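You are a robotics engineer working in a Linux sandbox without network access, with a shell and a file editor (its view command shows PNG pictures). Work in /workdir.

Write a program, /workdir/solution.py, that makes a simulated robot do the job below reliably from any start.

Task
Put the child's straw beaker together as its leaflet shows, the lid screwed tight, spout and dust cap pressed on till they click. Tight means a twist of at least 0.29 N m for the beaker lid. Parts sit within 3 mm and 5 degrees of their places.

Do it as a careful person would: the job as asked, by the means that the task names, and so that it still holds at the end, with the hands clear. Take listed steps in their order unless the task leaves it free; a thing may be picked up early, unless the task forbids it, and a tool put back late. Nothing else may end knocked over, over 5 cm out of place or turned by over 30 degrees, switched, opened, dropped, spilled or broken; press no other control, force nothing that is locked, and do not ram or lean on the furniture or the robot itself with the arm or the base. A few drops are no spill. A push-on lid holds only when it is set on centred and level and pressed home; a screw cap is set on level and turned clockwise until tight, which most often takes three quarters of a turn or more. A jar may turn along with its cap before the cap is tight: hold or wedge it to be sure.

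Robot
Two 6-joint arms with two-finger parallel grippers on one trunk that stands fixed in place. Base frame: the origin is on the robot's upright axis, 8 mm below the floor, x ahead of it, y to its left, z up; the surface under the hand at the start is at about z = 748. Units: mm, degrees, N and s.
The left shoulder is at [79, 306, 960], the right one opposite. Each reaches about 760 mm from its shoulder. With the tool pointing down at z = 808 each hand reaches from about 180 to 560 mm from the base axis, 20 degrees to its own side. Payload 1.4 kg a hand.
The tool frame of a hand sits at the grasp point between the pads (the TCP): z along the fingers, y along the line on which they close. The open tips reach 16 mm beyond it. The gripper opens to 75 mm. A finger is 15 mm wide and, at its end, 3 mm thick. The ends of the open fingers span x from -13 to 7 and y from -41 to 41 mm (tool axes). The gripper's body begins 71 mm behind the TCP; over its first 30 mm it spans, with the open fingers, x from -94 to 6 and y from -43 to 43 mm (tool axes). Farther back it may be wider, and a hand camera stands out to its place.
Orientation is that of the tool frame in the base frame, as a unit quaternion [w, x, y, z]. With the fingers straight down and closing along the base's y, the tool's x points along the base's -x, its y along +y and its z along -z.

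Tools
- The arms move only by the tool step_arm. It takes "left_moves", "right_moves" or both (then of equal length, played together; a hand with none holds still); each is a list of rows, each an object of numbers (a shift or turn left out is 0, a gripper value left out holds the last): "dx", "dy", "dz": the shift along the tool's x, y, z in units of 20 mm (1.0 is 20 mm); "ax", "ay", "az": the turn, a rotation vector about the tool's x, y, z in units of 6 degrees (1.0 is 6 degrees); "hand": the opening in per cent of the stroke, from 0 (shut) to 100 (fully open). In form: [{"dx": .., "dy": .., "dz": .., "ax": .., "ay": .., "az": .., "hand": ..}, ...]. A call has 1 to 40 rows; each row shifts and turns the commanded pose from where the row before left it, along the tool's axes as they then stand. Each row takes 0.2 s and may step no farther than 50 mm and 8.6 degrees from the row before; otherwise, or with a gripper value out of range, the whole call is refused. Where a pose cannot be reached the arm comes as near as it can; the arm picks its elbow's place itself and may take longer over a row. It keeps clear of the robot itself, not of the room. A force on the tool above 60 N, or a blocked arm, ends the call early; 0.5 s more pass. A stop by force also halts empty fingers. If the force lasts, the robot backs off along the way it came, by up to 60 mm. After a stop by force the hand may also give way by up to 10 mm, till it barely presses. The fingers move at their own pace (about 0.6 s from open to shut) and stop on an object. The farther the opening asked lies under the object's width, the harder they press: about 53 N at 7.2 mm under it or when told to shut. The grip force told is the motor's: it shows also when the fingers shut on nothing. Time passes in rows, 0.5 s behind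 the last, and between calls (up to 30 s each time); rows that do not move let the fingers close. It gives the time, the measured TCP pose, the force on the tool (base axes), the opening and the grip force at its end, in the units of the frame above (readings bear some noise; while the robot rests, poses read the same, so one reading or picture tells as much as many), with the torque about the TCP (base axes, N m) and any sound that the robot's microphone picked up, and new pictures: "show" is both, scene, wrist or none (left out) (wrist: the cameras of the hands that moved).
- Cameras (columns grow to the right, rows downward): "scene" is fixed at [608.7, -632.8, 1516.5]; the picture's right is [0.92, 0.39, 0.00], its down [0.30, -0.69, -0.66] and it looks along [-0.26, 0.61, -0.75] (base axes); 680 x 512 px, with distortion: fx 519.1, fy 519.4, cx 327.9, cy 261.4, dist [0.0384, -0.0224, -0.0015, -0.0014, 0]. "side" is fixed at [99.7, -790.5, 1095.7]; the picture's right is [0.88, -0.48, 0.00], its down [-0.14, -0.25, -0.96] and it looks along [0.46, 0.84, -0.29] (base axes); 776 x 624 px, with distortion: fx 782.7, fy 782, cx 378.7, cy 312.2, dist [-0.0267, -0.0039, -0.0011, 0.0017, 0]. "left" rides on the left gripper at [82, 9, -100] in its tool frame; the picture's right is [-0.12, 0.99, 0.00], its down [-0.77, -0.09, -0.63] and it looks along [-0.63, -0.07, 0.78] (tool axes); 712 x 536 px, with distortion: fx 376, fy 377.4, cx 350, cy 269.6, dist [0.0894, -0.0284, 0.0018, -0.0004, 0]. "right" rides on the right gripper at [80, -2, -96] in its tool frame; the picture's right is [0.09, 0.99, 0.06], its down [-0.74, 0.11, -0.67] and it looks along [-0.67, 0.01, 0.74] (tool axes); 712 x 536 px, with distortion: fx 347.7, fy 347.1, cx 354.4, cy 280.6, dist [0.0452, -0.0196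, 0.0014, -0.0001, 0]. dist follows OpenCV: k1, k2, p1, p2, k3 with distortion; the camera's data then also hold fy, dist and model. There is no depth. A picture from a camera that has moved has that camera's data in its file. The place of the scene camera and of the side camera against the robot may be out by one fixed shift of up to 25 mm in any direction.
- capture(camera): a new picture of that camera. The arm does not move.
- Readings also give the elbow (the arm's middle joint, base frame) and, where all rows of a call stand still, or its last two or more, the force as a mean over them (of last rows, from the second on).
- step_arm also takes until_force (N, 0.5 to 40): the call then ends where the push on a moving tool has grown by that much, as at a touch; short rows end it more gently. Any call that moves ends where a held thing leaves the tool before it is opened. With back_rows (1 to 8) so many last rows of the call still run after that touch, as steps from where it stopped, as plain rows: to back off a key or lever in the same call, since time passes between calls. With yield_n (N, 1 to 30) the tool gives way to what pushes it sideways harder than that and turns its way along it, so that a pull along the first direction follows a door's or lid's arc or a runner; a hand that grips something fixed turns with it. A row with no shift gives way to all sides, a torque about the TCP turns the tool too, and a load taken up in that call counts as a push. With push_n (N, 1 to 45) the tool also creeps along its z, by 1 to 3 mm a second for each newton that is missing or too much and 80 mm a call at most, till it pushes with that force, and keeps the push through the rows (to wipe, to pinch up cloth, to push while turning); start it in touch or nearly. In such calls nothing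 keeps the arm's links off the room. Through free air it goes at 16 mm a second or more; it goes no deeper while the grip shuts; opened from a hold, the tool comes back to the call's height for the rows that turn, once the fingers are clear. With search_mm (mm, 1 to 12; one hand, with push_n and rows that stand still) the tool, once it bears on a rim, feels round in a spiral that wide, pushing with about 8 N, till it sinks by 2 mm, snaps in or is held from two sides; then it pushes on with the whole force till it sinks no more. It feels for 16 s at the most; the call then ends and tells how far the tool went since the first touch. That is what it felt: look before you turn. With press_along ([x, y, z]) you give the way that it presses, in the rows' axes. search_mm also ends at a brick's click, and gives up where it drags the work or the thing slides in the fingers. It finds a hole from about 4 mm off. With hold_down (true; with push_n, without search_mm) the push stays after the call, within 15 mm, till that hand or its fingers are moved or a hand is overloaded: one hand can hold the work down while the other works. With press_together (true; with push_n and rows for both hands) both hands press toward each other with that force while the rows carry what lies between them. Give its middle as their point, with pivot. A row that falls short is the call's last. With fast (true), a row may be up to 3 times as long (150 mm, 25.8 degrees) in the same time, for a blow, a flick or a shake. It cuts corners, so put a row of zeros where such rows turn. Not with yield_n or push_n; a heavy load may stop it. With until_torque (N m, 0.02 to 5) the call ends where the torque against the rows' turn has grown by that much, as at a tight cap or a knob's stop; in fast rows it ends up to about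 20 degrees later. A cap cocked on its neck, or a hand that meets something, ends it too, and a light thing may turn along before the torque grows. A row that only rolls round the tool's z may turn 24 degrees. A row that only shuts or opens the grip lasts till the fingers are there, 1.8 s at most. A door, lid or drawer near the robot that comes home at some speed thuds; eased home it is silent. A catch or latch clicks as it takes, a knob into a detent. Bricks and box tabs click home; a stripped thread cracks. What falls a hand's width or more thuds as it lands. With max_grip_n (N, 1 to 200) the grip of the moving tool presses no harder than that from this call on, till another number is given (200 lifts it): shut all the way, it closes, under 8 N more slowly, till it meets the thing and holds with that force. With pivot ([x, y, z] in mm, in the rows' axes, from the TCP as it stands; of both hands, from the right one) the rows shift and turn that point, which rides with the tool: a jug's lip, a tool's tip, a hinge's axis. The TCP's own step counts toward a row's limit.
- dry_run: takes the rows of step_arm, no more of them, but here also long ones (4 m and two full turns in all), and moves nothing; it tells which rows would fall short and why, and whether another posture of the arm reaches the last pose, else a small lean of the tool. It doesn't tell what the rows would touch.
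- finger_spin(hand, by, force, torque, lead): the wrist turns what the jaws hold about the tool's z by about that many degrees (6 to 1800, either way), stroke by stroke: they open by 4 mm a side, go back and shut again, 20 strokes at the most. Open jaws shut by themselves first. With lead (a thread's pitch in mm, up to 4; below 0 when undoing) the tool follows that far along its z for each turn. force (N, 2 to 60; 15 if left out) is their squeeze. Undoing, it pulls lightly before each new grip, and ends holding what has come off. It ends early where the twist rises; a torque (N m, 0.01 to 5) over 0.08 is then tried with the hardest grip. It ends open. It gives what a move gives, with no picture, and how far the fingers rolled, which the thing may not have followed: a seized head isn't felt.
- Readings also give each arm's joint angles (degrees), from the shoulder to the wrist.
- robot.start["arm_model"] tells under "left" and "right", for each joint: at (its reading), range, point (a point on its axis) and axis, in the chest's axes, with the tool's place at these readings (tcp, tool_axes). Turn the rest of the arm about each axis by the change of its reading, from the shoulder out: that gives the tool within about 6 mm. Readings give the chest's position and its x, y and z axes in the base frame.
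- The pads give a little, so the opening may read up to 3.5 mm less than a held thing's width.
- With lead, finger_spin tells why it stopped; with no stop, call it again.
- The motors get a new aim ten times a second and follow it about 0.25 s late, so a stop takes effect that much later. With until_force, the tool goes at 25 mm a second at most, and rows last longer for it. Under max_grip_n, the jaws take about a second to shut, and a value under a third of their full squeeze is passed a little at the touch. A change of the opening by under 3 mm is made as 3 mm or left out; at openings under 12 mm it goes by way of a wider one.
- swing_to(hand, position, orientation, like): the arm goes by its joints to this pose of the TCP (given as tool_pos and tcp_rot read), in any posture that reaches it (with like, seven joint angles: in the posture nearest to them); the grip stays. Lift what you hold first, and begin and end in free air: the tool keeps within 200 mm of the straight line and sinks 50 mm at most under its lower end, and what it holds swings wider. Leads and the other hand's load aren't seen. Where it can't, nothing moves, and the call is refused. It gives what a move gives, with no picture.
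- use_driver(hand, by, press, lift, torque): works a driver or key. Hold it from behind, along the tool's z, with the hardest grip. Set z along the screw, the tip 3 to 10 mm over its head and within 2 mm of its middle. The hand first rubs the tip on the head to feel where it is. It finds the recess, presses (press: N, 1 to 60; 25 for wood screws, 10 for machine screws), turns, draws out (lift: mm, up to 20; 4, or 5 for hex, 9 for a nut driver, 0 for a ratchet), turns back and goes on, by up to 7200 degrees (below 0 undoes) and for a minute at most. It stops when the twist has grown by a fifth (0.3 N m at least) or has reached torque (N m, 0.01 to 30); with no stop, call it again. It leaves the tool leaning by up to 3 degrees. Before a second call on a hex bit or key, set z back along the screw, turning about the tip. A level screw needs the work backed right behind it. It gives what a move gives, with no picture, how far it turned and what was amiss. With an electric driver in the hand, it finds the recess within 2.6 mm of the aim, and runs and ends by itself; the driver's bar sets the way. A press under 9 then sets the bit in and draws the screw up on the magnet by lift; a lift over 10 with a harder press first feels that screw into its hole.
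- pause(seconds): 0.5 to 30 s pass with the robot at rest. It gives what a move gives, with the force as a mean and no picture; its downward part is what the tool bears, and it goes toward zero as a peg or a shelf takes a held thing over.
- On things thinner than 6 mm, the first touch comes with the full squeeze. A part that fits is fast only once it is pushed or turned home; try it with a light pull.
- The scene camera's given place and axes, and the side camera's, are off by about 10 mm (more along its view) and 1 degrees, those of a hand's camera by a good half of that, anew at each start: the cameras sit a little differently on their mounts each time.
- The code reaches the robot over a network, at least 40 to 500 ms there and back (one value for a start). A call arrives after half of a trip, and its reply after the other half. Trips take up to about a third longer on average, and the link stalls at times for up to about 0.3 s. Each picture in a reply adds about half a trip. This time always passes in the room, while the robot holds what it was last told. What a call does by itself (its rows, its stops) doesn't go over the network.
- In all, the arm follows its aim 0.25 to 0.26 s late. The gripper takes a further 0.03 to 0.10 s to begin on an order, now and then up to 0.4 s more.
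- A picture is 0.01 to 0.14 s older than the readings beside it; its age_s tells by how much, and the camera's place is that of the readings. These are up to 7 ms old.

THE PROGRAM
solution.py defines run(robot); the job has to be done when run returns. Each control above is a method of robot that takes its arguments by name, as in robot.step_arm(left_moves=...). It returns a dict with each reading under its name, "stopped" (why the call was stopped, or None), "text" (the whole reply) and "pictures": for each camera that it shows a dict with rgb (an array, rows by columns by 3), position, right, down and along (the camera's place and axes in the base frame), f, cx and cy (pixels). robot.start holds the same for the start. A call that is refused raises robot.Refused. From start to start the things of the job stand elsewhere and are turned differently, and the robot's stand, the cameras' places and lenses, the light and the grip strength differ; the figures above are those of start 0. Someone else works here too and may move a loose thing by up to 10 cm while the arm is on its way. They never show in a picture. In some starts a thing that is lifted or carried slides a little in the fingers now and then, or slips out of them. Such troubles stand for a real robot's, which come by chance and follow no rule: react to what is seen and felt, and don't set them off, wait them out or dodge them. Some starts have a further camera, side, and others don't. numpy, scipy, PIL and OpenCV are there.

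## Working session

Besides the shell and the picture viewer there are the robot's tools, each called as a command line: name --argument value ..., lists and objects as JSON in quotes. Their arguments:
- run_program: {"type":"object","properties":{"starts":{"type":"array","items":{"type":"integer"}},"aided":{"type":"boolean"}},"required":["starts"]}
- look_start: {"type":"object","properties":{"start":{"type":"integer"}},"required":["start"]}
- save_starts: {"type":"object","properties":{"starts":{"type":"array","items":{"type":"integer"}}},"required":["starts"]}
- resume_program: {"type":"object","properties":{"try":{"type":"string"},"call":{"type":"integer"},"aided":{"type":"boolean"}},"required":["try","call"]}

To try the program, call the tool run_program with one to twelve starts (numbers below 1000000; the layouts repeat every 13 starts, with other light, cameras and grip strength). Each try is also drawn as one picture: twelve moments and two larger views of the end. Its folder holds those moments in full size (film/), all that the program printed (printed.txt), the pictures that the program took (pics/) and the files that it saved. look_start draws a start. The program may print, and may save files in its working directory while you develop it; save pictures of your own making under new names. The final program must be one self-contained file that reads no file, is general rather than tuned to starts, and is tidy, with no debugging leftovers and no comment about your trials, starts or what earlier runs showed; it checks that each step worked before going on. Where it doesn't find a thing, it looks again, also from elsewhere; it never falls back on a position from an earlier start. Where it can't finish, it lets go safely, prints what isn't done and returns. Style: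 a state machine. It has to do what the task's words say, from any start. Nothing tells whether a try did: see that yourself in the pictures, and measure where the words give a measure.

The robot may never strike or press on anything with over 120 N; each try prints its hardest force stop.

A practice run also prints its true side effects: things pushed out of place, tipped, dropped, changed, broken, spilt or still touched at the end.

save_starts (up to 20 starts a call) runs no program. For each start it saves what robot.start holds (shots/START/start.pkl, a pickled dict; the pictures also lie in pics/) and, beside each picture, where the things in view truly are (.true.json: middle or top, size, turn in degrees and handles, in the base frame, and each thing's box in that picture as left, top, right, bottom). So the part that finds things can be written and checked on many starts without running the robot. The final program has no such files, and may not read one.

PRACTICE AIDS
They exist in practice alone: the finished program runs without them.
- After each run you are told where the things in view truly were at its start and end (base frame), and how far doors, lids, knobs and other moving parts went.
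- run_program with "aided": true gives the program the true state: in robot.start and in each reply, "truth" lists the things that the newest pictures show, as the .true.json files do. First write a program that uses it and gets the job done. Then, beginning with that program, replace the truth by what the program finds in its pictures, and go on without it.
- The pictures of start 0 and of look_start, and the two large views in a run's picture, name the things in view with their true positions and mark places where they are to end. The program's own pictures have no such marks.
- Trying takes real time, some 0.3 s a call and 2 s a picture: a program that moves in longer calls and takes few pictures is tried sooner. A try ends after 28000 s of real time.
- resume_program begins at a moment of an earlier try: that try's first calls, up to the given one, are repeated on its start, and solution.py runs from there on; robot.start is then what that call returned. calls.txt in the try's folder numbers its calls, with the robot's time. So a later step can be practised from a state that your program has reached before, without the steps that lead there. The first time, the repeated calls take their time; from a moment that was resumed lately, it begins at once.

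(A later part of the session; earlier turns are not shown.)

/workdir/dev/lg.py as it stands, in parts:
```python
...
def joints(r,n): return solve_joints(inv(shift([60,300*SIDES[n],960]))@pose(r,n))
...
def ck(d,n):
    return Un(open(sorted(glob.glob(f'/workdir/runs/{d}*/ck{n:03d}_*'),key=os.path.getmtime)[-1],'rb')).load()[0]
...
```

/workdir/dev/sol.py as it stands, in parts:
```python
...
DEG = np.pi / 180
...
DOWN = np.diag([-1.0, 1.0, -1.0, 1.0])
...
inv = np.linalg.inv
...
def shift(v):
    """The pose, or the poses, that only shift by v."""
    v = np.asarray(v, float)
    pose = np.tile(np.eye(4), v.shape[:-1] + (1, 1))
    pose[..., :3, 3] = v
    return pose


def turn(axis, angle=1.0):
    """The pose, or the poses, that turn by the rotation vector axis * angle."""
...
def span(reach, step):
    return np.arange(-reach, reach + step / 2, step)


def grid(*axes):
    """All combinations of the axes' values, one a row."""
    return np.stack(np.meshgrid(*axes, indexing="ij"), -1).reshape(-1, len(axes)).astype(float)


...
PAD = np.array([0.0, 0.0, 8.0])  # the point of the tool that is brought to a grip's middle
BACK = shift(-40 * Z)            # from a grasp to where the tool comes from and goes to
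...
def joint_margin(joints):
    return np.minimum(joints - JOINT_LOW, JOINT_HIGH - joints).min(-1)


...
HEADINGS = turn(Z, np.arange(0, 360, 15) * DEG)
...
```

```bash
cd /workdir && cat src/e_world.py
```

```text
# ------------------------------------------------------------------------------------------------
# The world: where things are
# ------------------------------------------------------------------------------------------------

MAP_STEP = 8
MAP_X, MAP_Y = np.arange(180, 860, MAP_STEP), np.arange(-720, 720, MAP_STEP)
FOUND = 0.5  # the least quality of a fit that counts


def mosaic(views, images, heights, others):
    """The mean of an image of each view, seen from above at these heights."""
    points = grid(MAP_X, MAP_Y, heights)
    total, count = 0.0, 0.5
    for view, image in zip(views, images):
        shown = view.shows(points, others).reshape(-1, len(heights))
        total += shown * sample(image, view.project(points).reshape(-1, len(heights), 2), 2)
        count += shown
    return (total / count).mean(1).reshape(len(MAP_X), -1)


def summits(scores, apart, count):
    """The indices of a map's highest peaks, and their places."""
    rows, columns = np.nonzero((scores == ndimage.maximum_filter(scores, apart)) & (scores > 0.01))
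    best = np.argsort(-scores[rows, columns])[:count]
    return [((i, j), np.array([MAP_X[i], MAP_Y[j], 0.0])) for i, j in zip(rows[best], columns[best])]


class World:
    """What the cameras have shown of the things on the table."""

    def __init__(self, robot, arms):
        self.robot, self.arms = robot, arms
        self.table = Table(height=745.0)
        self.parts = [Thing(model, self.table) for model in LEAFLET_ORDER]
        self.body = self.parts[0]
        self.boards = []
        self.leaflet = Thing(LEAFLET)
        self.whites = {name: np.ones(3) for name in robot.start["pictures"]}

    @property
    def things(self):
        return [t for t in self.boards + [self.leaflet] + self.parts if t.pose is not None]

    def partner(self, arm):
        return self.arms[arm is self.arms[0]]

    def home(self, arm):
        """A posture that is high up and out of the other arm's way."""
        return arm.calibration.joints(shift([270, 400 * arm.side, 1030]) @ DOWN)

    def view(self, name):
        picture = self.robot.capture(camera=name)["pictures"][name]
        arms = sorted(self.arms, key=lambda arm: arm.name != name)
        hands = [arm.hand() for arm in arms]
        if arms[0].name != name:
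            return View(picture, self.whites[name], hands)
        posture = arms[0].joints, arms[0].sense
        return View(picture, self.whites[name], hands, arms[0].calibration, posture)

    def fixed_views(self):
        return [self.view(name) for name in self.whites if name not in SIDES]

    def find_bracket(self, arm):
        """Finds how a camera sits on its hand, from the outline of the open fingers."""
        view = View(self.robot.capture(camera=arm.name)["pictures"][arm.name], np.ones(3))
        view.pose = arm.calibration.bracket
        fingers = Thing(Model("fingers", "dark", [FingerOutline(arm.opening)]))
        depths = shift(span(36, 3)[:, None] * view.pose[:3, 2])
        shifts = grid(span(21, 1), span(21, 1.5)) @ view.pose[:3, :2].T
        ranked = scan([view], fingers, depths, shifts, 2, [])
        merit = best_fit([view], fingers, [pose for _, pose in ranked[:4]], leeway(5, 0.5), [])
        if merit > FOUND:
            arm.calibration.bracket = inv(fingers.pose) @ view.pose
        return merit

    def board_guesses(self, views):
        """Where the views, roughly laid together, show light squares on a darker ground."""
        light = mosaic(views, [view.tint("light") for view in views], [self.table.height], [])
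        ticks = span(24 * MAP_STEP, MAP_STEP)
        headings, scores = turn(Z, np.arange(0, 90, 5) * DEG), []
        for heading in headings:
            out = np.abs(grid(ticks, ticks) @ heading[:2, :2]).max(1) - BOARD_HALF
            inside, border = out < 0, (out > 5) & (out < 45)
            kernel = inside / inside.sum() - border / border.sum()
            scores.append(cv2.filter2D(light, -1, kernel.reshape(len(ticks), -1)))
        return [shift(spot + Z * self.table.height) @ headings[np.argmax(scores, 0)[index]]
                for index, spot in summits(np.max(scores, 0), 35, 4)]

    def sight_board(self, views, guess):
        """Fits a board in each view by itself, since the cameras' poses are still in doubt."""
        board, sightings, merit = Thing(PLAIN_BOARD), [], 0.0
        poses = guess @ turn(Z, span(25, 5) * DEG)
        shifts = grid(span(72, 8), span(72, 8), span(60, 15))
        for view in views:
            score, pose = scan([view], board, poses, shifts, 12, [])[0]
            if score > 0.15:
                board.assume(pose, leeway(15, 4))
                sighting, = fit([view], [board], [board], [], (10, 8, 5, 3, 2, 1, 1))
                if sighting.count > 70 and quality([sighting]) > 0.55 and tilt(board.pose) < 0.25:
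                    sightings.append(sighting)
                    merit += score * sighting.hits
        board.table = self.table
        board.assume(guess, leeway(50, (0.01, 0.01, 20)))
        return merit, board, sightings

    def calibrate(self, views):
        """Finds the two boards and, by them, the table and the errors of the arms."""
        found = [self.sight_board(views, guess) for guess in self.board_guesses(views)]
        found = [result[1:] for result in sorted(found, key=lambda result: -result[0])[:2]]
        if len(found) < 2 or len(found[1][1]) < 3:
            return False
        self.boards = [board for board, _ in found]
        unknowns = views + self.boards + [self.table] + [arm.calibration for arm in self.arms]
        for reach in np.geomspace(150, 2, 14):
            adjust(found[0][1] + found[1][1], unknowns, reach)
        fit(views, self.boards, unknowns, [], (8, 5, 3, 2, 1))
        for board in self.boards:
            self.name_board(board, views)
        self.balance(views)
        return True

    @staticmethod
    def name_board(board, views):
        """Tells by its fixtures which board it is and which way round it lies."""
        trials = []
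        for model, heading in itertools.product((STRAW_BOARD, DRYING_BOARD), range(4)):
            trial = Thing(model, board.table, board.pose @ turn(Z, heading * 90 * DEG))
            sightings = [Sighting(view, trial, [], 1.5) for view in views]
            trials.append((sum(s.hits - 0.4 * s.count for s in sightings), trial))
        best = max(trials, key=lambda trial: trial[0])[1]
        board.model = best.model
        board.assume(best.pose, board.spread)

    def balance(self, views):
        """Takes each camera's white from the boards."""
        patch = grid(span(110, 10), span(110, 10), [BOARD_TOP])
        points = np.vstack([place(board.pose, patch) for board in self.boards])
        for white in self.whites.values():
            colours = [sample(view.rgb, view.project(points)[None])[0, view.shows(points)]
                       for view in views if view.white is white]
            colours = np.vstack(colours + [np.ones(3)]) + 1.0
            bright = colours[colours.sum(1) >= np.median(colours.sum(1))]
            white[:] = np.median(bright / bright[:, 1:2], axis=0)

    def find_leaflet(self, views):
        poses = shift([780, 0, self.table.height]) @ turn(Z, (span(40, 5) - 90) * DEG)
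        shifts = grid(span(220, 14), span(490, 14), [0])
        ranked = scan(views[::2], self.leaflet, poses, shifts, 20, [])
        poses = [pose for _, pose in ranked[:3]]
        ranked = scan(views, self.leaflet, poses, grid(span(12, 3), span(12, 3), [0]), 8, [])
        return best_fit(views, self.leaflet, [ranked[0][1]], leeway(10, (1, 1, 5)), [])

    def evidence(self, view, colour):
        """Where a view may show a thing of this colour. White things show as light ridges."""
        if colour == "white":
            light = np.log((view.coarse(2) / view.white).min(2) + 30).astype(np.float32)
            ridges = cv2.morphologyEx(light, cv2.MORPH_TOPHAT, np.ones((9, 9)))
            image = view.tint(colour) * ramp(ridges, 0.1, 0.14)
        else:
            image = view.tint(colour).copy()
        printed = view.project(self.leaflet.edges(view.eye)[0]).clip(-9999, 9999) / 2
        cv2.fillConvexPoly(image, cv2.convexHull(printed.astype(np.int32)), 0)
        return cv2.GaussianBlur(image, (0, 0), 2)

    def resting_poses(self, thing, lean):
        """A thing's poses at one lean with all headings, its middle over the origin."""
        headings = np.arange(0, 360, 15)
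        if lean % 180 == 0:
            headings = headings[:12] if thing.model is RING else headings[:1]
        pose = turn(X, lean * DEG) @ shift(-thing.model.ball[0] * thing.scale)
        foot = place(pose, thing.cloud)[:, 2].min()
        return shift(Z * (self.table.height - foot)) @ turn(Z, headings * DEG) @ pose

    def ground(self, points):
        """The height of the table, or of a board, under each point."""
        on_board = np.any([np.abs(board.local(points)[..., :2]).max(-1) < BOARD_HALF
                           for board in self.boards], 0)
        return self.table.height + on_board * BOARD_TOP * self.table.scale

    def altitude(self, thing):
        points = place(thing.pose, thing.cloud)
        return (points[:, 2] - self.ground(points)).min()

    def find(self, thing, views):
        """Searches the whole table for a loose thing. Its pose is None if it isn't found."""
        others = [other for other in self.things if other not in [thing] + thing.load]
        images = [self.evidence(view, thing.model.colour) for view in views]
        shifts = grid(span(20, 4), span(20, 4), (0, 8, 16))
        results = [(0.35, thing.pose)]
        for lean in thing.model.rests:
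            poses = self.resting_poses(thing, lean)
            extent = np.ptp(place(poses[0], thing.cloud), axis=0)
            heights = self.table.height + 8 + extent[2] * np.array([0.4, 0.65, 0.9])
            votes = ndimage.gaussian_filter(mosaic(views, images, heights, others),
                                            extent[:2].max() / 4 / MAP_STEP)
            share = 0.2 if thing.model.colour == "white" else 0.5
            for index, spot in summits(votes, 5, 6):
                if votes[index] < share * votes.max():
                    break
                nearest = self.best_views(views, spot + Z * heights[1], others)
                ranked = scan(nearest[:4], thing, shift(spot) @ poses, shifts, 4, others)
                starts = [pose for score, pose in ranked[:2] if score > 0.1]
                if starts:
                    merit = best_fit(nearest, thing, starts, leeway(5, 12), others)
                    merit *= -4 < self.altitude(thing) < 12
                    results.append((merit, thing.pose))
                    TRACE('find', thing, lean, spot, merit)
        merit, pose = max(results, key=lambda result: result[0])
        thing.assume(pose, leeway(2, 3))
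        return merit

    @staticmethod
    def best_views(views, point, others):
        """The views that show most of what is round a point, best first."""
        points = point + grid((-25, 0, 25), (-25, 0, 25), (-15, 15))
        merits = [view.shows(points, others).mean() ** 2 * view.focal[0] / norm(point - view.eye)
                  for view in views]
        return [views[i] for i in np.argsort(merits)[::-1][:7]]

    def track(self, thing, views, reach=(12, 12, 3), leans=(np.eye(4),), spread=leeway(3, 2)):
        """Fits a thing that should be near its pose. If it isn't seen there, the pose stays."""
        before = thing.pose
        poses = [about(thing.middle, lean) @ before for lean in leans]
        shifts = grid(*[span(distance, 1.5) for distance in reach])
        ranked = scan(views, thing, poses, shifts, 2.5, self.things)
        starts = [before] + [pose for _, pose in ranked[:2]]
        for ring in [part for part in thing.load if part.model is RING]:
            thing.move(starts[1])
            headings = ring.pose @ turn(Z, span(88, 2) * DEG)
            ring.move(scan(views, ring, headings, np.zeros((1, 3)), 4, self.things)[0][1])
        merit = best_fit(views, thing, starts, spread, self.things)
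        TRACE("track", thing, views, merit, before)
        if merit < FOUND:
            thing.assume(before, spread)
        return merit >= FOUND

    def track_held(self, arm, view):
        """Finds how a thing sits in the fingers, between which it may have slid and swivelled."""
        leans = turn(arm.tool[:3, 1], span(18, 3) * DEG)
        if not self.track(arm.held, [view], (6, 6, 6), leans, leeway(3, 4)):
            return False
        arm.grip = inv(arm.tool) @ arm.held.pose
        return True

    def compare(self, thing, views):
        """Fits a thing and the beaker together; the first view's pose is taken as right."""
        sightings = fit(views, [thing, self.body] + self.body.load, [thing, self.body] + views[1:],
                        self.things, (6, 4, 3, 2, 1.5, 1, 1))
        merits = [quality([s for s in sightings if s.thing is t]) for t in (thing, self.body)]
        TRACE("compare", thing, views, merits, sightings)
        return min(merits) >= FOUND


def TRACE(*a): pass
```

```bash
cd /workdir && cat src/b_shapes.py
```

```text
# ------------------------------------------------------------------------------------------------
# Shapes. edges(eye) gives points on a shape's edges, the edges' directions and the way out of the
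# material; meets(points, rays) tells which lines of sight meet it before and behind the points.
# ------------------------------------------------------------------------------------------------


class Lathe:
    """A solid of revolution. Its profile of (radius, height) runs with the material on its left."""

    def __init__(self, profile, creases=(), at=(0, 0), clear=False):
        self.profile = np.array(profile, float)
        self.at = np.r_[at, 0.0]
        self.clear = clear
        self.steps = np.diff(self.profile, axis=0)
        self.normals = unit(self.steps[:, ::-1] * [1, -1])
        counts = (12 + 1.6 * self.profile[1:-1, 0]).astype(int)
        self.corner = np.repeat(np.arange(1, len(self.steps)), counts)
        self.spokes = np.vstack([circle(n) for n in counts])
        self.convex = (dot(self.normals[:-1], self.steps[1:]) < 0)[self.corner - 1]
        self.crease = np.isin(self.corner, creases)
        walls, segment = beads(self.profile, 3.0)
        outward = self.steps[segment, 1] > 2.5
        self.walls, self.wall = np.tile(walls[outward], (2, 1)), np.tile(segment[outward], 2)

    @staticmethod
    def spun(spokes, section):
        return spokes * section[..., :1] + Z * section[..., 1:]

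    def edges(self, eye):
        eye = eye - self.at
        rims = self.spun(self.spokes, self.profile[self.corner])
        before = self.spun(self.spokes, self.normals[self.corner - 1])
        after = self.spun(self.spokes, self.normals[self.corner])
        facing = (dot(eye - rims, before) > 0).astype(int) + (dot(eye - rims, after) > 0)
        shown = (self.convex & (facing == 1)) | (self.crease & ((facing == 2) | self.clear))
        normal = self.normals[self.wall]
        cosine = dot(normal, self.walls - [0, eye[2]]) / (normal[:, 0] * norm(eye[:2]) + 1e-9)
        side = np.repeat([1, -1], len(cosine) // 2)
        angle = np.arctan2(eye[1], eye[0]) + side * np.arccos(np.clip(cosine, -1, 1))
        spokes = np.c_[np.cos(angle), np.sin(angle), 0 * angle]
        keep = np.r_[shown, np.abs(cosine) < 0.98]
        points = np.r_[rims, self.spun(spokes, self.walls)] + self.at
        along = np.r_[np.cross(Z, self.spokes), self.spun(spokes, self.steps[self.wall])]
        out = np.r_[unit(before + after), self.spun(spokes, normal)]
        return points[keep], along[keep], out[keep]

    def meets(self, points, rays):
        points = points - self.at
        radius, height = self.profile[:-1].T
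        rise = np.where(self.steps[:, 1] == 0, 1e-2, self.steps[:, 1])
        slope = self.steps[:, 0] / rise
        start, growth = radius + slope * (points[:, 2:] - height), slope * rays[:, 2:]
        a = dot(rays[:, :2], rays[:, :2])[:, None] - growth ** 2
        b = dot(points[:, :2], rays[:, :2])[:, None] - start * growth
        c = dot(points[:, :2], points[:, :2])[:, None] - start ** 2
        root = np.sqrt(np.maximum(b * b - a * c, 0))
        way = np.stack([root - b, -root - b]) / (a + 1e-12)
        share = (points[:, 2:] + way * rays[:, 2:] - height) / rise
        hit = (root > 0) & (share >= 0) & (share <= 1)
        return (hit & (way > 0)).any((0, 2)) & (not self.clear), (hit & (way < 0)).any((0, 2))

    def surface(self):
        section = np.r_[self.profile[1:-1], beads(self.profile, 4.0)[0]]
        return np.vstack([self.spun(circle(int(4 + 1.8 * s[0])), s) for s in section]) + self.at


class Tube:
    """A round bar bent along a polyline."""

    def __init__(self, line, radius):
        self.centres, segment = beads(line, 3.0)
        self.along = unit(np.diff(line, axis=0))[segment]
        self.radius = radius

    def edges(self, eye):
        across = np.cross(self.along, unit(eye - self.centres))
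        keep = np.tile(norm(across, axis=1) > 0.4, 2)
        out = unit(np.r_[across, -across])
        points = np.tile(self.centres, (2, 1)) + self.radius * out
        return points[keep], np.tile(self.along, (2, 1))[keep], out[keep]

    def meets(self, points, rays):
        to_centre = self.centres - points[:, None]
        way = dot(to_centre, rays[:, None])
        hit = dot(to_centre, to_centre) - way ** 2 < self.radius ** 2
        return (hit & (way > 0)).any(1), (hit & (way < 0)).any(1)

    def surface(self):
        sideways = np.cross(self.along, Y)
        return np.vstack([self.centres + self.radius * (c * sideways + s * Y)
                          for c, s, _ in circle(6)])


class Sheet:
    """A flat rectangle, given by its middle and its two half sides."""

    def __init__(self, middle, first, second):
        self.middle, self.halves = np.array(middle, float), np.array([first, second], float)
        corners = np.array([(1, 1), (-1, 1), (-1, -1), (1, -1), (1, 1)]) @ self.halves + middle
        self.points, segment = beads(corners, 6.0)
        self.along = np.diff(corners, axis=0)[segment]
        self.normal = unit(np.cross(first, second))

    def edges(self, eye):
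        return self.points, self.along, unit(np.cross(self.along, self.normal))

    def meets(self, points, rays):
        way = (self.middle - points) @ self.normal / (rays @ self.normal + 1e-12)
        spot = (points + way[:, None] * rays - self.middle) @ np.linalg.pinv(self.halves)
        return (np.abs(spot) < 1).all(1) & (way > 4), np.zeros(len(points), bool)

    def surface(self):
        ticks = [np.linspace(-1, 1, int(length / 4)) for length in norm(self.halves, axis=1)]
        return grid(*ticks) @ self.halves + self.middle


class Block:
    """A convex solid, given by its corners."""

    def __init__(self, corners, clear=False):
        self.corners, self.clear = np.array(corners, float), clear
        self.faces = np.unique(ConvexHull(self.corners).equations.round(4), axis=0).T

    def gap(self, points):
        """How far points lie outside it, at least."""
        return (points @ self.faces[:3] + self.faces[3]).max(-1)

    @staticmethod
    def edges(eye):
        return np.zeros((3, 0, 3))

    def meets(self, points, rays):
        rate = rays @ self.faces[:3]
        way = (1.5 - points @ self.faces[:3] - self.faces[3]) / (rate + 1e-12)
        hit = np.where(rate < 0, way, 0).max(1) < np.where(rate > 0, way, np.inf).min(1)
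        return hit & (not self.clear), np.zeros(len(points), bool)

    def surface(self):
        chords = itertools.combinations(self.corners, 2)
        return np.vstack([self.corners] + [beads(chord, 20.0)[0] for chord in chords])


class FingerOutline:
    """The outline that the fingers show to the hand's own camera, in the tool's frame."""

    LINE = np.array([(-55, 3.5, -34), (-25, 0.5, -7), (-3.2, -0.2, 15.9), (5.8, 0.5, 15.9),
                     (5.9, 2.8, 15.9), (5.9, 7.6, -11.2), (6, 19.4, -40)])

    def __init__(self, opening):
        points, segment = beads(self.LINE, 1.5)
        along = np.diff(self.LINE, axis=0)[segment]
        out = np.array([-Y, -Y, -Y, Z, Y, Y])[segment]
        self.outline = [np.r_[v, v * [1, -1, 1]] for v in (points + Y * opening / 2, along, out)]

    def edges(self, eye):
        return self.outline

    @staticmethod
    def meets(points, rays):
        return np.zeros((2, len(points)), bool)

    def surface(self):
        return self.outline[0]


@dataclass(eq=False)
class Model:
    """A kind of thing at its nominal size, with its foot at the origin and its axis along z."""

    name: str
    colour: str
    shapes: list
    seat: float = 0.0   # height of its foot over the beaker's, once it is fitted
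    entry: float = 0.0  # the same where it first meets the parts below it
    drop: float = 0.0   # how far over its seat it is let go, so that the fingers stay clear
    grips: tuple = ()   # (x, height, diameter) of the round places where fingers can close on it
    squeeze: float = 30.0
    play: float = 0.9   # how far off its axis it may come in
    rests: tuple = ()   # degrees of tilt at which it can lie

    @cached_property
    def cloud(self):
        """Points all over its surface."""
        return np.vstack([shape.surface() for shape in self.shapes])

    @cached_property
    def ball(self):
        """The middle and the radius of a ball that holds it."""
        middle = (self.cloud.min(0) + self.cloud.max(0)) / 2
        return middle, norm(self.cloud - middle, axis=1).max()


HANDLE = np.array([(31, 0, 54.1), (47.5, 0, 52.6), (54.7, 0, 42), (54.7, 0, 16.2), (47, 0, 2.5)])

BODY = Model("beaker body", "yellow", [
    Lathe([(0, 0), (25.8, 0), (29, 2.7), (29, 74.5), (28.5, 75.3), (24.6, 75.3), (24.6, 97.7),
           (23.9, 98.4), (21.3, 98.4), (21.3, 3), (0, 3)], creases=[8])],
    grips=((0, 88, 49), (0, 62, 58)), rests=(0, 90))
RING = Model("handle ring", "green", [
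    Lathe([(28, 50.4), (30.8, 50.4), (30.8, 57.7), (25.4, 57.7), (25.4, 50.4), (28, 50.4)]),
    Tube(HANDLE, 4.3), Tube(HANDLE * [-1, 1, 1], 4.3)],
    seat=24.9, entry=48.0, drop=3, grips=((0, 54, 61.6), (54.7, 30, 8.6), (-54.7, 30, 8.6)),
    rests=(0, 60, 180))
STRAINER = Model("fruit strainer", "white", [
    Lathe([(12, 0), (17.6, 0), (20.4, 3.9), (20.4, 49.8), (24.1, 49.8), (24.1, 51.5), (17.6, 51.5),
           (17.6, 3), (7, 3), (7, 0), (12, 0)], creases=[6])],
    seat=48.8, entry=98.4, drop=11, play=1.5, grips=((0, 51, 48.2),), rests=(0, 86, 180))
SEAL = Model("sealing ring", "blue", [
    Lathe([(14, 0), (15.5, 0), (17, 2), (17, 6.3), (24.2, 6.3), (24.2, 9.3), (23.4, 9.9),
           (13.3, 9.9), (13.3, 0), (14, 0)], creases=[7])],
    seat=94.0, entry=100.3, drop=2, grips=((0, 11.5, 48.4),), squeeze=10, rests=(0, 180))
LID = Model("lid", "green", [
    Lathe([(15, 21), (25.3, 21), (25.3, 0), (29.2, 0), (29.8, 22.7), (29, 23.8), (18.2, 23.8),
           (18.2, 29.8), (14.7, 29.8), (14.7, 23.8), (8.1, 23.8), (8.1, 31.1), (4.4, 31.1),
           (4.4, 21), (15, 21)], creases=[8, 12])],
    seat=83.0, entry=103.9, drop=6, grips=((0, 13, 59.6),), rests=(0, 90, 180))
STRAW = Model("straw", "white", [
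    Lathe([(0, 0), (2.2, 0), (4, 3.6), (4, 104.3), (7.5, 104.3), (7.5, 113.4), (5.9, 115.4),
           (2.7, 115.4), (2.7, 110), (0, 110)], creases=[7])],
    seat=9.8, entry=114.1, drop=7, grips=((0, 110, 15),), rests=(0, 88))
SPOUT = Model("spout", "red", [
    Lathe([(0, 19), (8.4, 19), (8.4, 0), (11.9, 0), (11.9, 19.5), (5.2, 26.6), (5.2, 38.8),
           (3.4, 41.7), (0, 41.7)], creases=[2])],
    seat=106.8, entry=125.2, drop=4, grips=((0, 14, 23.8),), rests=(0, 90, 109))
CAP = Model("dust cap", "pale blue", [
    Lathe([(21, 0), (22, 0), (22, 4.3), (19.5, 4.3), (19.5, 0), (21, 0)]),
    Lathe([(22, 4.3), (22, 45), (18.6, 49.2), (0, 49.2)], creases=[1], clear=True)],
    seat=106.8, entry=112.8, drop=2, play=0.5, grips=((0, 33, 44),), squeeze=15, rests=(0, 90, 180))
LEAFLET_ORDER = (BODY, RING, STRAINER, SEAL, LID, STRAW, SPOUT, CAP)

BOARD_HALF, BOARD_TOP = 129.9, 8.0
BOARD_FACE = Sheet(Z * BOARD_TOP, X * BOARD_HALF, Y * BOARD_HALF)
PLAIN_BOARD = Model("board", "light", [BOARD_FACE])
STRAW_BOARD = Model("straw board", "any", [
    BOARD_FACE,
    Lathe([(0, 8), (7.3, 8), (7.3, 14.9), (6, 16.4), (0, 16.4)], at=(-60, -60)),
    Lathe([(0, 8), (10.8, 8), (10.8, 48.3), (4.4, 48.3), (4.4, 10), (0, 10)], [3], (60, 60))])
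DRYING_BOARD = Model("drying board", "any", [
    BOARD_FACE,
    Lathe([(0, 8), (28.4, 8), (28.4, 15), (14, 15), (14, 58.9), (28.4, 58.9), (28.4, 61.8),
           (23.4, 61.8), (23.4, 66.6), (22.2, 68.5), (0, 68.5)], at=(0, 60)),
    Lathe([(23, 8), (25.6, 8), (25.6, 18.3), (21.4, 18.3), (21.4, 8), (23, 8)], [3], (-60, -60)),
    Lathe([(19, 8), (21.4, 8), (21.4, 22), (18, 22), (18, 8), (19, 8)], [3], (60, -60))])
LEAFLET = Model("leaflet", "light", [Sheet((0, -29, 133), (210, 0, 0), (0, 67, 132))])


@cache
def hand_model(opening):
    """The fingers at an opening, the gripper's body, the wrist and the camera."""
    tip = [(x, y, 16) for x in (-3, 6) for y in (0, 3)]
    waist = [(-30, 1, -11), (-30, 6, -11), (6, 1, -11), (6, 8.5, -11)]
    heel = [(x, y, -57) for x in (-85, 6) for y in (3, 26)]
    fingers = [Block((np.array(corners) + Y * opening / 2) * [1, side, 1])
               for corners in (tip + waist, waist + heel) for side in (1, -1)]
    half = max(46, opening / 2 + 26)
    return Model("hand", "any", fingers + [
        Block(grid((-94, 8), (-half, half), (-101, -56))),
        Block(grid((-100, 12), (-56, 56), (-270, -125)), clear=True),
        Block(grid((0, 102), (-27, 27), (-122, -80)), clear=True)])


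class Table:
    """What all things share: the height of the table top and the scale of their sizes."""

    def __init__(self, height):
        self.height, self.scale = self.expected = np.array([height, 1.0])

    def expect(self, problem):
        problem.add(self.expected - [self.height, self.scale], {self: np.eye(2)}, [12, 0.05])

    def nudge(self, step):
        self.height, self.scale = step + [self.height, self.scale]


class Thing:
    """A model at a pose, which is None while it isn't known.

    A fit holds it to the pose expected, within spread. What it carries (load) moves with it.
    """

    def __init__(self, model, table=None, pose=None):
        self.model, self.table = model, table
        self.pose = self.expected = pose
        self.spread = leeway(10, 10)
        self.carrier, self.load = None, []

    @property
    def scale(self):
        return self.table.scale if self.table else 1.0

    @property
    def cloud(self):
        """Points all over its surface, in its own frame."""
        return self.model.cloud * self.scale

    @property
    def radius(self):
        return self.model.ball[1] * self.scale

    @property
    def middle(self):
        return self.pose[:3, 3] + self.pose[:3, :3] @ self.model.ball[0] * self.scale

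    def move(self, pose):
        for thing in self.load:
            thing.pose = pose @ inv(self.pose) @ thing.pose
        self.pose = pose

    def assume(self, pose, spread):
        self.move(pose)
        self.expected, self.spread = pose, spread

    def expect(self, problem):
        problem.add(offset(self.expected, self.pose), {self: np.eye(6)}, self.spread)
        if self.table and not self.model.rests:
            above = self.pose[2:3, 3] - self.table.height
            problem.add(-above, {self: np.eye(1, 6, 2), self.table: -np.eye(1, 2)}, 0.1)

    def nudge(self, step):
        self.move(nudged(self.pose, step))

    def local(self, points):
        return (points - self.pose[:3, 3]) @ self.pose[:3, :3] / self.scale

    def hides(self, eye, points):
        rays, to_middle = unit(points - eye), self.middle - eye
        way = rays @ to_middle
        near = (way > 0) & (to_middle @ to_middle - way ** 2 < self.radius ** 2)
        if near.any():
            points, rays = self.local(points[near]), -rays[near] @ self.pose[:3, :3]
            near[near] = np.any([shape.meets(points, rays)[0] for shape in self.model.shapes], 0)
        return near

    def edges(self, eye):
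        """Its visible edge points, their normals across the sight, and which are its outline."""
        eye = self.local(eye)
        points, along, out = map(np.vstack, zip(*[s.edges(eye) for s in self.model.shapes]))
        rays = unit(eye - points)
        hidden, backed = np.any([s.meets(points + 0.3 * out, rays) for s in self.model.shapes], 0)
        normals = unit(np.cross(along, rays))
        normals *= np.where(dot(normals, out) < 0, -1, 1)[:, None]
        return (place(self.pose, points[~hidden] * self.scale),
                normals[~hidden] @ self.pose[:3, :3].T, ~backed[~hidden])
```

View /workdir/runs/018_start11/film.png

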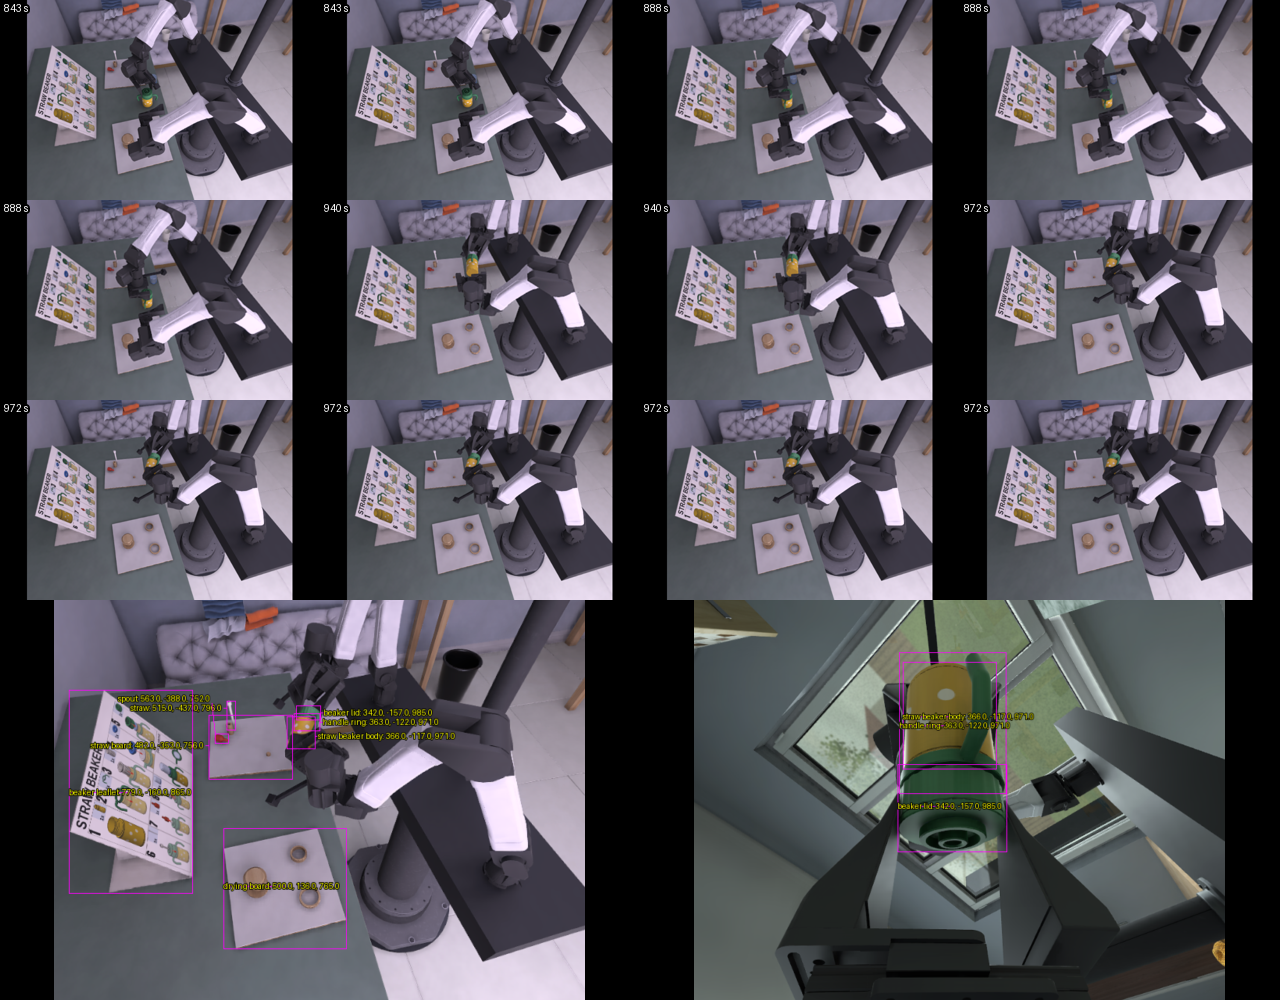

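```bash
cd /workdir && cat src/a_geometry.py; cat dev/lg.py dev/x.py dev/t.py dev/build.py
```

```text
"""Puts a child's straw beaker together with two soft arms.

The hand cameras measure everything by fitting models of the parts to the edges in their
pictures. A state machine (Job, at the end) takes the parts in the leaflet's order: it finds
one, picks it up, turns it over if need be, sets it on, makes it fast and checks the result.

Lengths are in mm and angles in radians. A pose is a 4 x 4 matrix.
"""
import enum
import itertools
from dataclasses import dataclass
from functools import cache, cached_property

import cv2
import numpy as np
from scipy import ndimage
from scipy.spatial import ConvexHull, cKDTree
from scipy.spatial.transform import Rotation

# ------------------------------------------------------------------------------------------------
# Geometry
# ------------------------------------------------------------------------------------------------

DEG = np.pi / 180
X, Y, Z = np.eye(3)
DOWN = np.diag([-1.0, 1.0, -1.0, 1.0])
norm = np.linalg.norm
inv = np.linalg.inv


def unit(v):
    return v / (norm(v, axis=-1, keepdims=True) + 1e-12)


def dot(a, b):
    return (a * b).sum(-1)


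def shift(v):
    """The pose, or the poses, that only shift by v."""
    v = np.asarray(v, float)
    pose = np.tile(np.eye(4), v.shape[:-1] + (1, 1))
    pose[..., :3, 3] = v
    return pose


def turn(axis, angle=1.0):
    """The pose, or the poses, that turn by the rotation vector axis * angle."""
    vector = np.asarray(angle, float)[..., None] * axis
    pose = shift(np.zeros_like(vector))
    matrices = Rotation.from_rotvec(vector.reshape(-1, 3)).as_matrix()
    pose[..., :3, :3] = matrices.reshape(vector.shape + (3,))
    return pose


def about(point, rotation):
    """The same rotation, with its axis through the point."""
    return shift(point) @ rotation @ shift(-np.asarray(point))


def place(pose, points):
    """Points given in a pose's frame, in the outer frame."""
    return points @ np.swapaxes(pose[..., :3, :3], -1, -2) + pose[..., None, :3, 3]


def nudged(pose, step):
    """The pose shifted by step[:3] and turned about its origin by step[3:], in outer axes."""
    return shift(step[:3]) @ about(pose[:3, 3], turn(step[3:])) @ pose


def offset(pose, origin):
    """The step that nudges origin onto pose."""
    rotation = Rotation.from_matrix(pose[:3, :3] @ origin[:3, :3].T)
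    return np.r_[pose[:3, 3] - origin[:3, 3], rotation.as_rotvec()]


def tilt(pose):
    """How far a pose's z axis leans from straight up."""
    return np.arccos(np.clip(pose[..., 2, 2], -1, 1))


def swing(source, target):
    """The least rotation that takes one direction onto another."""
    axis = np.cross(source, target)
    angle = np.arctan2(norm(axis), source @ target)
    return turn(unit(axis if norm(axis) > 1e-9 else np.cross(source, X + Y)), angle)


def straight(start, end, step=10.0, angle=5 * DEG):
    """Evenly spaced poses on the straight way from start to end, without the start."""
    change = offset(end, start)
    count = int(max(norm(change[:3]) / step, norm(change[3:]) / angle)) + 1
    return np.array([nudged(start, change * (i + 1) / count) for i in range(count)])


def beads(line, spacing):
    """Evenly spread points on a polyline, and the number of the segment that each lies on."""
    line = np.asarray(line, float)
    steps = np.diff(line, axis=0)
    counts = (norm(steps, axis=1) / spacing).astype(int) + 1
    segment = np.repeat(np.arange(len(steps)), counts)
    share = np.concatenate([(np.arange(n) + 0.5) / n for n in counts])
    return line[segment] + steps[segment] * share[:, None], segment


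def camera_pose(picture):
    """A camera's pose as read: x to the picture's right, y down it and z along the sight."""
    axes = Rotation.from_matrix(np.c_[picture["right"], picture["down"], picture["along"]])
    return shift(picture["position"]) @ turn(axes.as_rotvec())


def leeway(distance, degrees):
    """The six standard deviations of a pose; each argument is one number or three."""
    return np.r_[np.ones(3) * distance, np.ones(3) * degrees * DEG]


def circle(count):
    """Evenly spread level unit vectors."""
    angles = np.arange(count) * 2 * np.pi / count
    return np.c_[np.cos(angles), np.sin(angles), np.zeros(count)]


def span(reach, step):
    return np.arange(-reach, reach + step / 2, step)


def grid(*axes):
    """All combinations of the axes' values, one a row."""
    return np.stack(np.meshgrid(*axes, indexing="ij"), -1).reshape(-1, len(axes)).astype(float)


class Problem:
    """A linear least-squares problem over some unknowns, each of which has several values."""

    def __init__(self, unknowns):
        self.unknowns = unknowns
        self.columns = {}
        self.terms = []
        self.size = 0
        self.inverse = None

    def add(self, error, slopes, spread):
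        """Asks that the sum of slopes[unknown] @ step[unknown] be error.

        spread is the rows' covariance matrix, or their standard deviations.
        """
        slopes = {key: slope for key, slope in slopes.items() if key in self.unknowns}
        if not slopes:
            return
        for key, slope in slopes.items():
            if key not in self.columns:
                self.columns[key] = self.size + np.arange(slope.shape[1])
                self.size += slope.shape[1]
        rows = np.hstack(list(slopes.values()))
        weighted = rows.T @ inv(spread) if np.ndim(spread) == 2 else rows.T / np.square(spread)
        columns = np.concatenate([self.columns[key] for key in slopes])
        self.terms.append((columns, weighted @ rows, weighted @ error))

    def solve(self):
        matrix, vector = 1e-6 * np.eye(self.size), np.zeros(self.size)
        for columns, block, part in self.terms:
            matrix[np.ix_(columns, columns)] += block
            vector[columns] += part
        self.inverse = inv(matrix)
        step = self.inverse @ vector
        return {key: step[columns] for key, columns in self.columns.items()}

    def covariance(self, key):
        block = self.inverse[np.ix_(self.columns[key], self.columns[key])]
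        return (block + block.T) / 2


# ------------------------------------------------------------------------------------------------
# Kinematics
# ------------------------------------------------------------------------------------------------

SIDES = {"left": 1, "right": -1}
SHOULDER_OFFSET, UPPER_ARM, FOREARM, WRIST = 20.0, 264.0, (245.0, 60.0), 74.0
TCP = np.array([44.0, 0.0, 166.3])
JOINT_AXES = (Z, Y, Y, Y, X, -Z)
JOINT_STEPS = ((0, 0, 0), (SHOULDER_OFFSET, 0, 0), (0, 0, UPPER_ARM), (FOREARM[0], 0, FOREARM[1]),
               (0, 0, -WRIST), (0, 0, 0))
JOINT_ZERO = DEG * np.array([0, 0, 90, 90, 0, 0])
JOINT_LOW = DEG * np.array([-110, -25, 19, -83, -82, -113])
JOINT_HIGH = DEG * np.array([110, 112, 165, 84.5, 82, 113])


def chain(joints):
    """The frames of the six joints and of the tool, from the arm's base."""
    joints = np.asarray(joints)
    frame, frames = np.eye(4), []
    for i, (step, axis) in enumerate(zip(JOINT_STEPS, JOINT_AXES)):
        frame = frame @ shift(step) @ turn(axis, joints[..., i] - JOINT_ZERO[i])
        frames.append(frame)
    return np.stack(frames + [frame @ DOWN @ shift(TCP)], -3)


def solve_joints(tool):
    """The joint angles, elbow up, for tool poses given from the arm's base.

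    A pose too far away gives a stretched elbow, which lies outside the joints' range.
    """
    rotation = tool[..., :3, :3]
    wrist = tool[..., :3, 3] - rotation @ TCP
    yaw = np.arctan2(wrist[..., 1], wrist[..., 0])
    local = turn(Z, -yaw)[..., :3, :3] @ rotation
    sway = np.arcsin(np.clip(local[..., 1, 2], -1, 1))
    pitch = np.arctan2(-local[..., 0, 2], -local[..., 2, 2])
    roll = np.arctan2(local[..., 1, 0], local[..., 1, 1])
    out = np.hypot(wrist[..., 0], wrist[..., 1]) - SHOULDER_OFFSET + WRIST * np.sin(pitch)
    up = wrist[..., 2] + WRIST * np.cos(pitch)
    fore = np.hypot(*FOREARM)
    cosine = (out ** 2 + up ** 2 - UPPER_ARM ** 2 - fore ** 2) / (2 * UPPER_ARM * fore)
    bend = np.arccos(np.clip(cosine, -1, 1))
    lift = np.arctan2(out, up) - np.arctan2(fore * np.sin(bend), UPPER_ARM + fore * np.cos(bend))
    elbow = bend + np.arctan2(FOREARM[1], FOREARM[0])
    return np.stack([yaw, lift, elbow, pitch + np.pi - lift - elbow, sway, roll], -1)


def hinge_slopes(axes, pivots, point):
    """How a frame at the point shifts and turns for a turn about each axis: 6 rows."""
    return np.vstack([np.cross(axes, point - pivots).T, np.transpose(axes)])


def joint_slopes(frames, point):
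    axes = np.einsum("ijk,ik->ij", frames[:6, :3, :3], JOINT_AXES)
    return hinge_slopes(axes, frames[:6, :3, 3], point)


class Calibration:
    """How one arm and its camera differ from their readings, as learnt from pictures.

    The values are, in turn: the shift and turn of the arm's base (6) and of the camera on its
    bracket (6), and for each joint its zero error, sag, play and two terms of gear ripple.
    """

    MEAN = np.r_[np.zeros(18), DEG * np.array([0, .05, .03, .4, .4, 0, -.14, 0, 0, 0, -.04, -.03]),
                 np.zeros(12)]
    SPREAD = np.r_[9, 4, 4, DEG * np.array([.3, 1, .1]), leeway(0.5, 0.3),
                   DEG * np.array([.6, .6, .6, 3, 3, 3.5, 1e-3, .03, .03, .25, .3, 1e-3]),
                   np.full(6, .03 * DEG), np.full(12, .12 * DEG)]
    SCATTER = DEG * np.array([.08, .05, .05, .1, .08, .05])
    LINK_WEIGHTS = np.array([0, 0, 12, 5, 7, 3, 3.5])

    def __init__(self, side, bracket):
        self.root = shift([60.0, 300.0 * side, 960.0])
        self.bracket = bracket
        self.values = self.expected = self.MEAN
        self.spread = self.SPREAD

    def expect(self, problem):
        problem.add(self.expected - self.values, {self: np.eye(len(self.values))}, self.spread)

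    def nudge(self, step):
        self.values = self.values + step

    @property
    def base(self):
        return nudged(self.root, self.values[:6])

    @property
    def mount(self):
        """The camera's pose in the tool's frame."""
        return nudged(np.eye(4), self.values[6:12]) @ self.bracket

    def causes(self, joints, sense):
        """What each kind of joint error is proportional to; sense is the way each last moved."""
        frames = chain(joints)
        places = frames[..., :3, 3]
        loads = []
        for i, axis in enumerate(JOINT_AXES):
            lever = self.LINK_WEIGHTS[i:] @ (places[..., i:, :] - places[..., i:i + 1, :]) / 1000
            loads.append(dot(np.cross(lever, -Z), frames[..., i, :3, :3] @ axis))
        ones = np.ones_like(joints)
        return np.stack([ones, np.stack(loads, -1), sense * ones, np.sin(2 * joints),
                         np.cos(2 * joints)], -2)

    def error(self, joints, sense=0.0):
        return (self.causes(joints, sense) * self.values[12:].reshape(5, 6)).sum(-2)

    def frames(self, joints, sense=0.0):
        """Where the joints and the tool truly are at these readings."""
        return self.base @ chain(joints + self.error(joints, sense))

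    def tool(self, joints, sense=0.0):
        return self.frames(joints, sense)[..., 6, :, :]

    def joints(self, tool, sense=0.0):
        """The readings at which the tool truly has these poses."""
        true = solve_joints(inv(self.base) @ tool)
        return true - self.error(true - self.values[12:18], sense)

    def camera(self, joints, sense):
        """The camera's expected pose, its slopes by the values, and its scatter."""
        frames = self.frames(joints, sense)
        pose = frames[6] @ self.mount
        eye, axes = pose[:3, 3], frames[6, :3, :3]
        by_joint = joint_slopes(frames, eye)
        slopes = [np.eye(6, 3), hinge_slopes(np.eye(3), frames[0, :3, 3], eye),
                  np.eye(6, 3) @ axes, hinge_slopes(axes.T, frames[6, :3, 3], eye)]
        slopes += [by_joint * cause for cause in self.causes(joints, sense)]
        floor = np.diag(leeway(0.2, 0.06) ** 2)
        return pose, np.hstack(slopes), (by_joint * self.SCATTER ** 2) @ by_joint.T + floor


from t import *
def log(d):
    d=glob.glob(f'/workdir/runs/{d}*')[0];f=open(d+'/log.pkl','rb');L={}
    while True:
        try: n,k,kw,r=pickle.load(f)
        except EOFError: break
        L[n]=(k,kw,r)
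    return L
def pose(r,n): return shift(r[n+'_tool_pos'])@turn(Rotation.from_quat(np.roll(r[n+'_tcp_rot'],-1)).as_rotvec())
def joints(r,n): return solve_joints(inv(shift([60,300*SIDES[n],960]))@pose(r,n))
class Un(pickle.Unpickler):
    def persistent_load(s,k): return None if k=='PX' else getattr(sol,k)
def ck(d,n):
    return Un(open(sorted(glob.glob(f'/workdir/runs/{d}*/ck{n:03d}_*'),key=os.path.getmtime)[-1],'rb')).load()[0]
def cmds(L):
    C={n:pose(L[min(L)][2],n) for n in SIDES};O={}
    for i,(k,kw,r) in L.items():
        for n in SIDES:
            for row in kw.get(n+'_moves',[]):
                v=np.array([row.get(x,0) for x in ROW_KEYS])*ROW_UNITS;C[n]=C[n]@shift(v[:3])@turn(v[3:])
        O[i]=dict(C)
    return O
from lg import *
j=ck('013',356);a=j.arm;a.held=j.body;a.grip=inv(shift(93*Z)@DOWN@shift(-PAD));t0=time.time()
q,G=j.meeting(a,a.grip);B=a.calibration.tool(q)@a.grip;print(q/DEG,B,j.arms[0].calibration.joints(B@G)/DEG,time.time()-t0)
import os;os.environ['OMP_NUM_THREADS']=os.environ['OPENBLAS_NUM_THREADS']='1'
import sys,pickle,time,glob
os.system('python3 /workdir/dev/build.py');sys.path.insert(0,'/workdir/dev')
from sol import *
import sol
from mont import mont
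from lst import truth
np.set_printoptions(precision=2,suppress=True,linewidth=170)
NAMES={'straw beaker body':BODY,'handle ring':RING,'fruit strainer':STRAINER,'sealing ring':SEAL,'straw':STRAW,'beaker lid':LID,'spout':SPOUT,'dust cap':CAP,'straw board':STRAW_BOARD,'drying board':DRYING_BOARD,'beaker leaflet':LEAFLET}
def draw(v,things,others=(),k=2,crop=None):
    im=cv2.resize(v.rgb[...,::-1],None,fx=k,fy=k,interpolation=cv2.INTER_CUBIC);U=[]
    for th in things:
        for u in (v.project(v.edges(th,others)[0])+.5)*k-.5: cv2.circle(im,(int(u[0]*16),int(u[1]*16)),18,(255,0,255),-1,cv2.LINE_AA,4);U.append(u)
    if crop and U:
        lo=np.maximum(np.min(U,0)-crop*k,0).astype(int);hi=(np.max(U,0)+crop*k).astype(int);im=im[lo[1]:hi[1],lo[0]:hi[0]]
    return im
import glob,sys
s=''.join(open(f).read() for f in sorted(glob.glob('/workdir/src/*.py')))
open('/workdir/dev/sol.py','w').write(s)
if len(sys.argv)>1:
    open('/workdir/solution.py','w').write(s+''.join(open(f).read() for f in sys.argv[1:] if f!='final'))
```

```bash
cd /workdir/dev && cat > x.py <<'E'
from lg import *
j=ck('013',356);a=j.arm;o=j.arms[0];grip=inv(shift(96*Z)@DOWN@shift(-PAD))
op=grid(np.arange(300,640,40),span(160,40),j.world.table.height+np.array([120,150,180,220,260]),np.arange(-150,-29,15)*DEG,np.array([0,10,20,30])*DEG)
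B=(shift(op[:,:3])@turn(Z,op[:,3])@turn(Y,np.pi/2-op[:,4])@shift(-50*Z))[:,None]@HEADINGS[::2]
qa=a.calibration.joints(B@inv(grip));qo=o.calibration.joints(B@shift(16*Z-PAD));qb=o.calibration.joints(B@shift(16*Z-PAD)@BACK)
ma=joint_margin(qa);mo=np.minimum(joint_margin(qo),joint_margin(qb));m=np.minimum(ma.max(1),mo.max(1))/DEG
for z in np.unique(op[:,2]):
    for i in [i for i in np.argsort(-m) if op[i,2]==z][:3]: print(op[i,:3],op[i,3:]/DEG,m[i].round(1),(qa[i,ma[i].argmax()]/DEG).round(),(qo[i,mo[i].argmax()]/DEG).round())
E
python3 x.py
```

```text
[500.     0.   856.56] [-90.   0.] -1.3 [ 11.  54. 112. -79.  78. -32.] [-13.  54. 112. -82. -78.  25.]
[540.   120.   856.56] [-75.   0.] -1.3 [ 21.  76.  72. -63.  83. -90.] [  2.  52. 119. -84. -78.  27.]
[460.     0.   856.56] [-90.   0.] -1.3 [ 11.  55. 111. -79.  79.  28.] [-12.  55. 111. -81. -78. -35.]
[580.   -80.   886.56] [-90.  10.] 2.1 [  1.  66.  45.  60.  80. -86.] [-17.  99.  24. -69. -70. -93.]
[ 300.   -160.    886.56] [-105.    0.] -0.8 [-24.  48. 144.  77.  81.  88.] [-39.  51. 113. -81. -66. -65.]
[460.     0.   886.56] [-90.   0.] -0.9 [ 11.  46. 118. -77.  78.  -2.] [-13.  45. 119. -80. -77.  -5.]
[580.   -80.   916.56] [-90.  10.] 2.0 [  1.  65.  40.  66.  80. -86.] [-17.  91.  35. -72. -70. -93.]
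[ 300.   -160.    916.56] [-105.    0.] 0.7 [-24.  39. 146.  83.  81.  88.] [-40.  41. 118. -76. -65. -35.]
[420.     0.   916.56] [-90.   0.] -0.1 [ 12.  35. 129. -77.  77.  -2.] [-14.  35. 130. -80. -76.  -5.]
[340.     0.   956.56] [-90.   0.] 2.3 [ 15.  20. 143. -76.  75.  28.] [-18.  15. 148. -79. -72.  -5.]
[380.    80.   956.56] [-75.   0.] 2.3 [ 25.  36. 129. -80.  79. -91.] [ -4.  11. 155. -80. -71.  -3.]
[580.   -80.   956.56] [-90.  10.] 2.1 [  1.  67.  26.  78.  80. -86.] [-17.  83.  41. -70. -70. -93.]
[300.     0.   996.56] [-90.   0.] 4.0 [ 18.  -2. 154. -64.  71.  -3.] [-21.  -2. 154. -67. -69.  -5.]
[340.     0.   996.56] [-90.   0.] 3.9 [ 17.   3. 150. -66.  72. -32.] [-21.   4. 155. -75. -69.  55.]
[300.   -40.   996.56] [-90.   0.] 3.1 [ 10.  -8. 161. -66.  79. -32.] [-29.   2. 150. -67. -61.  -5.]
```

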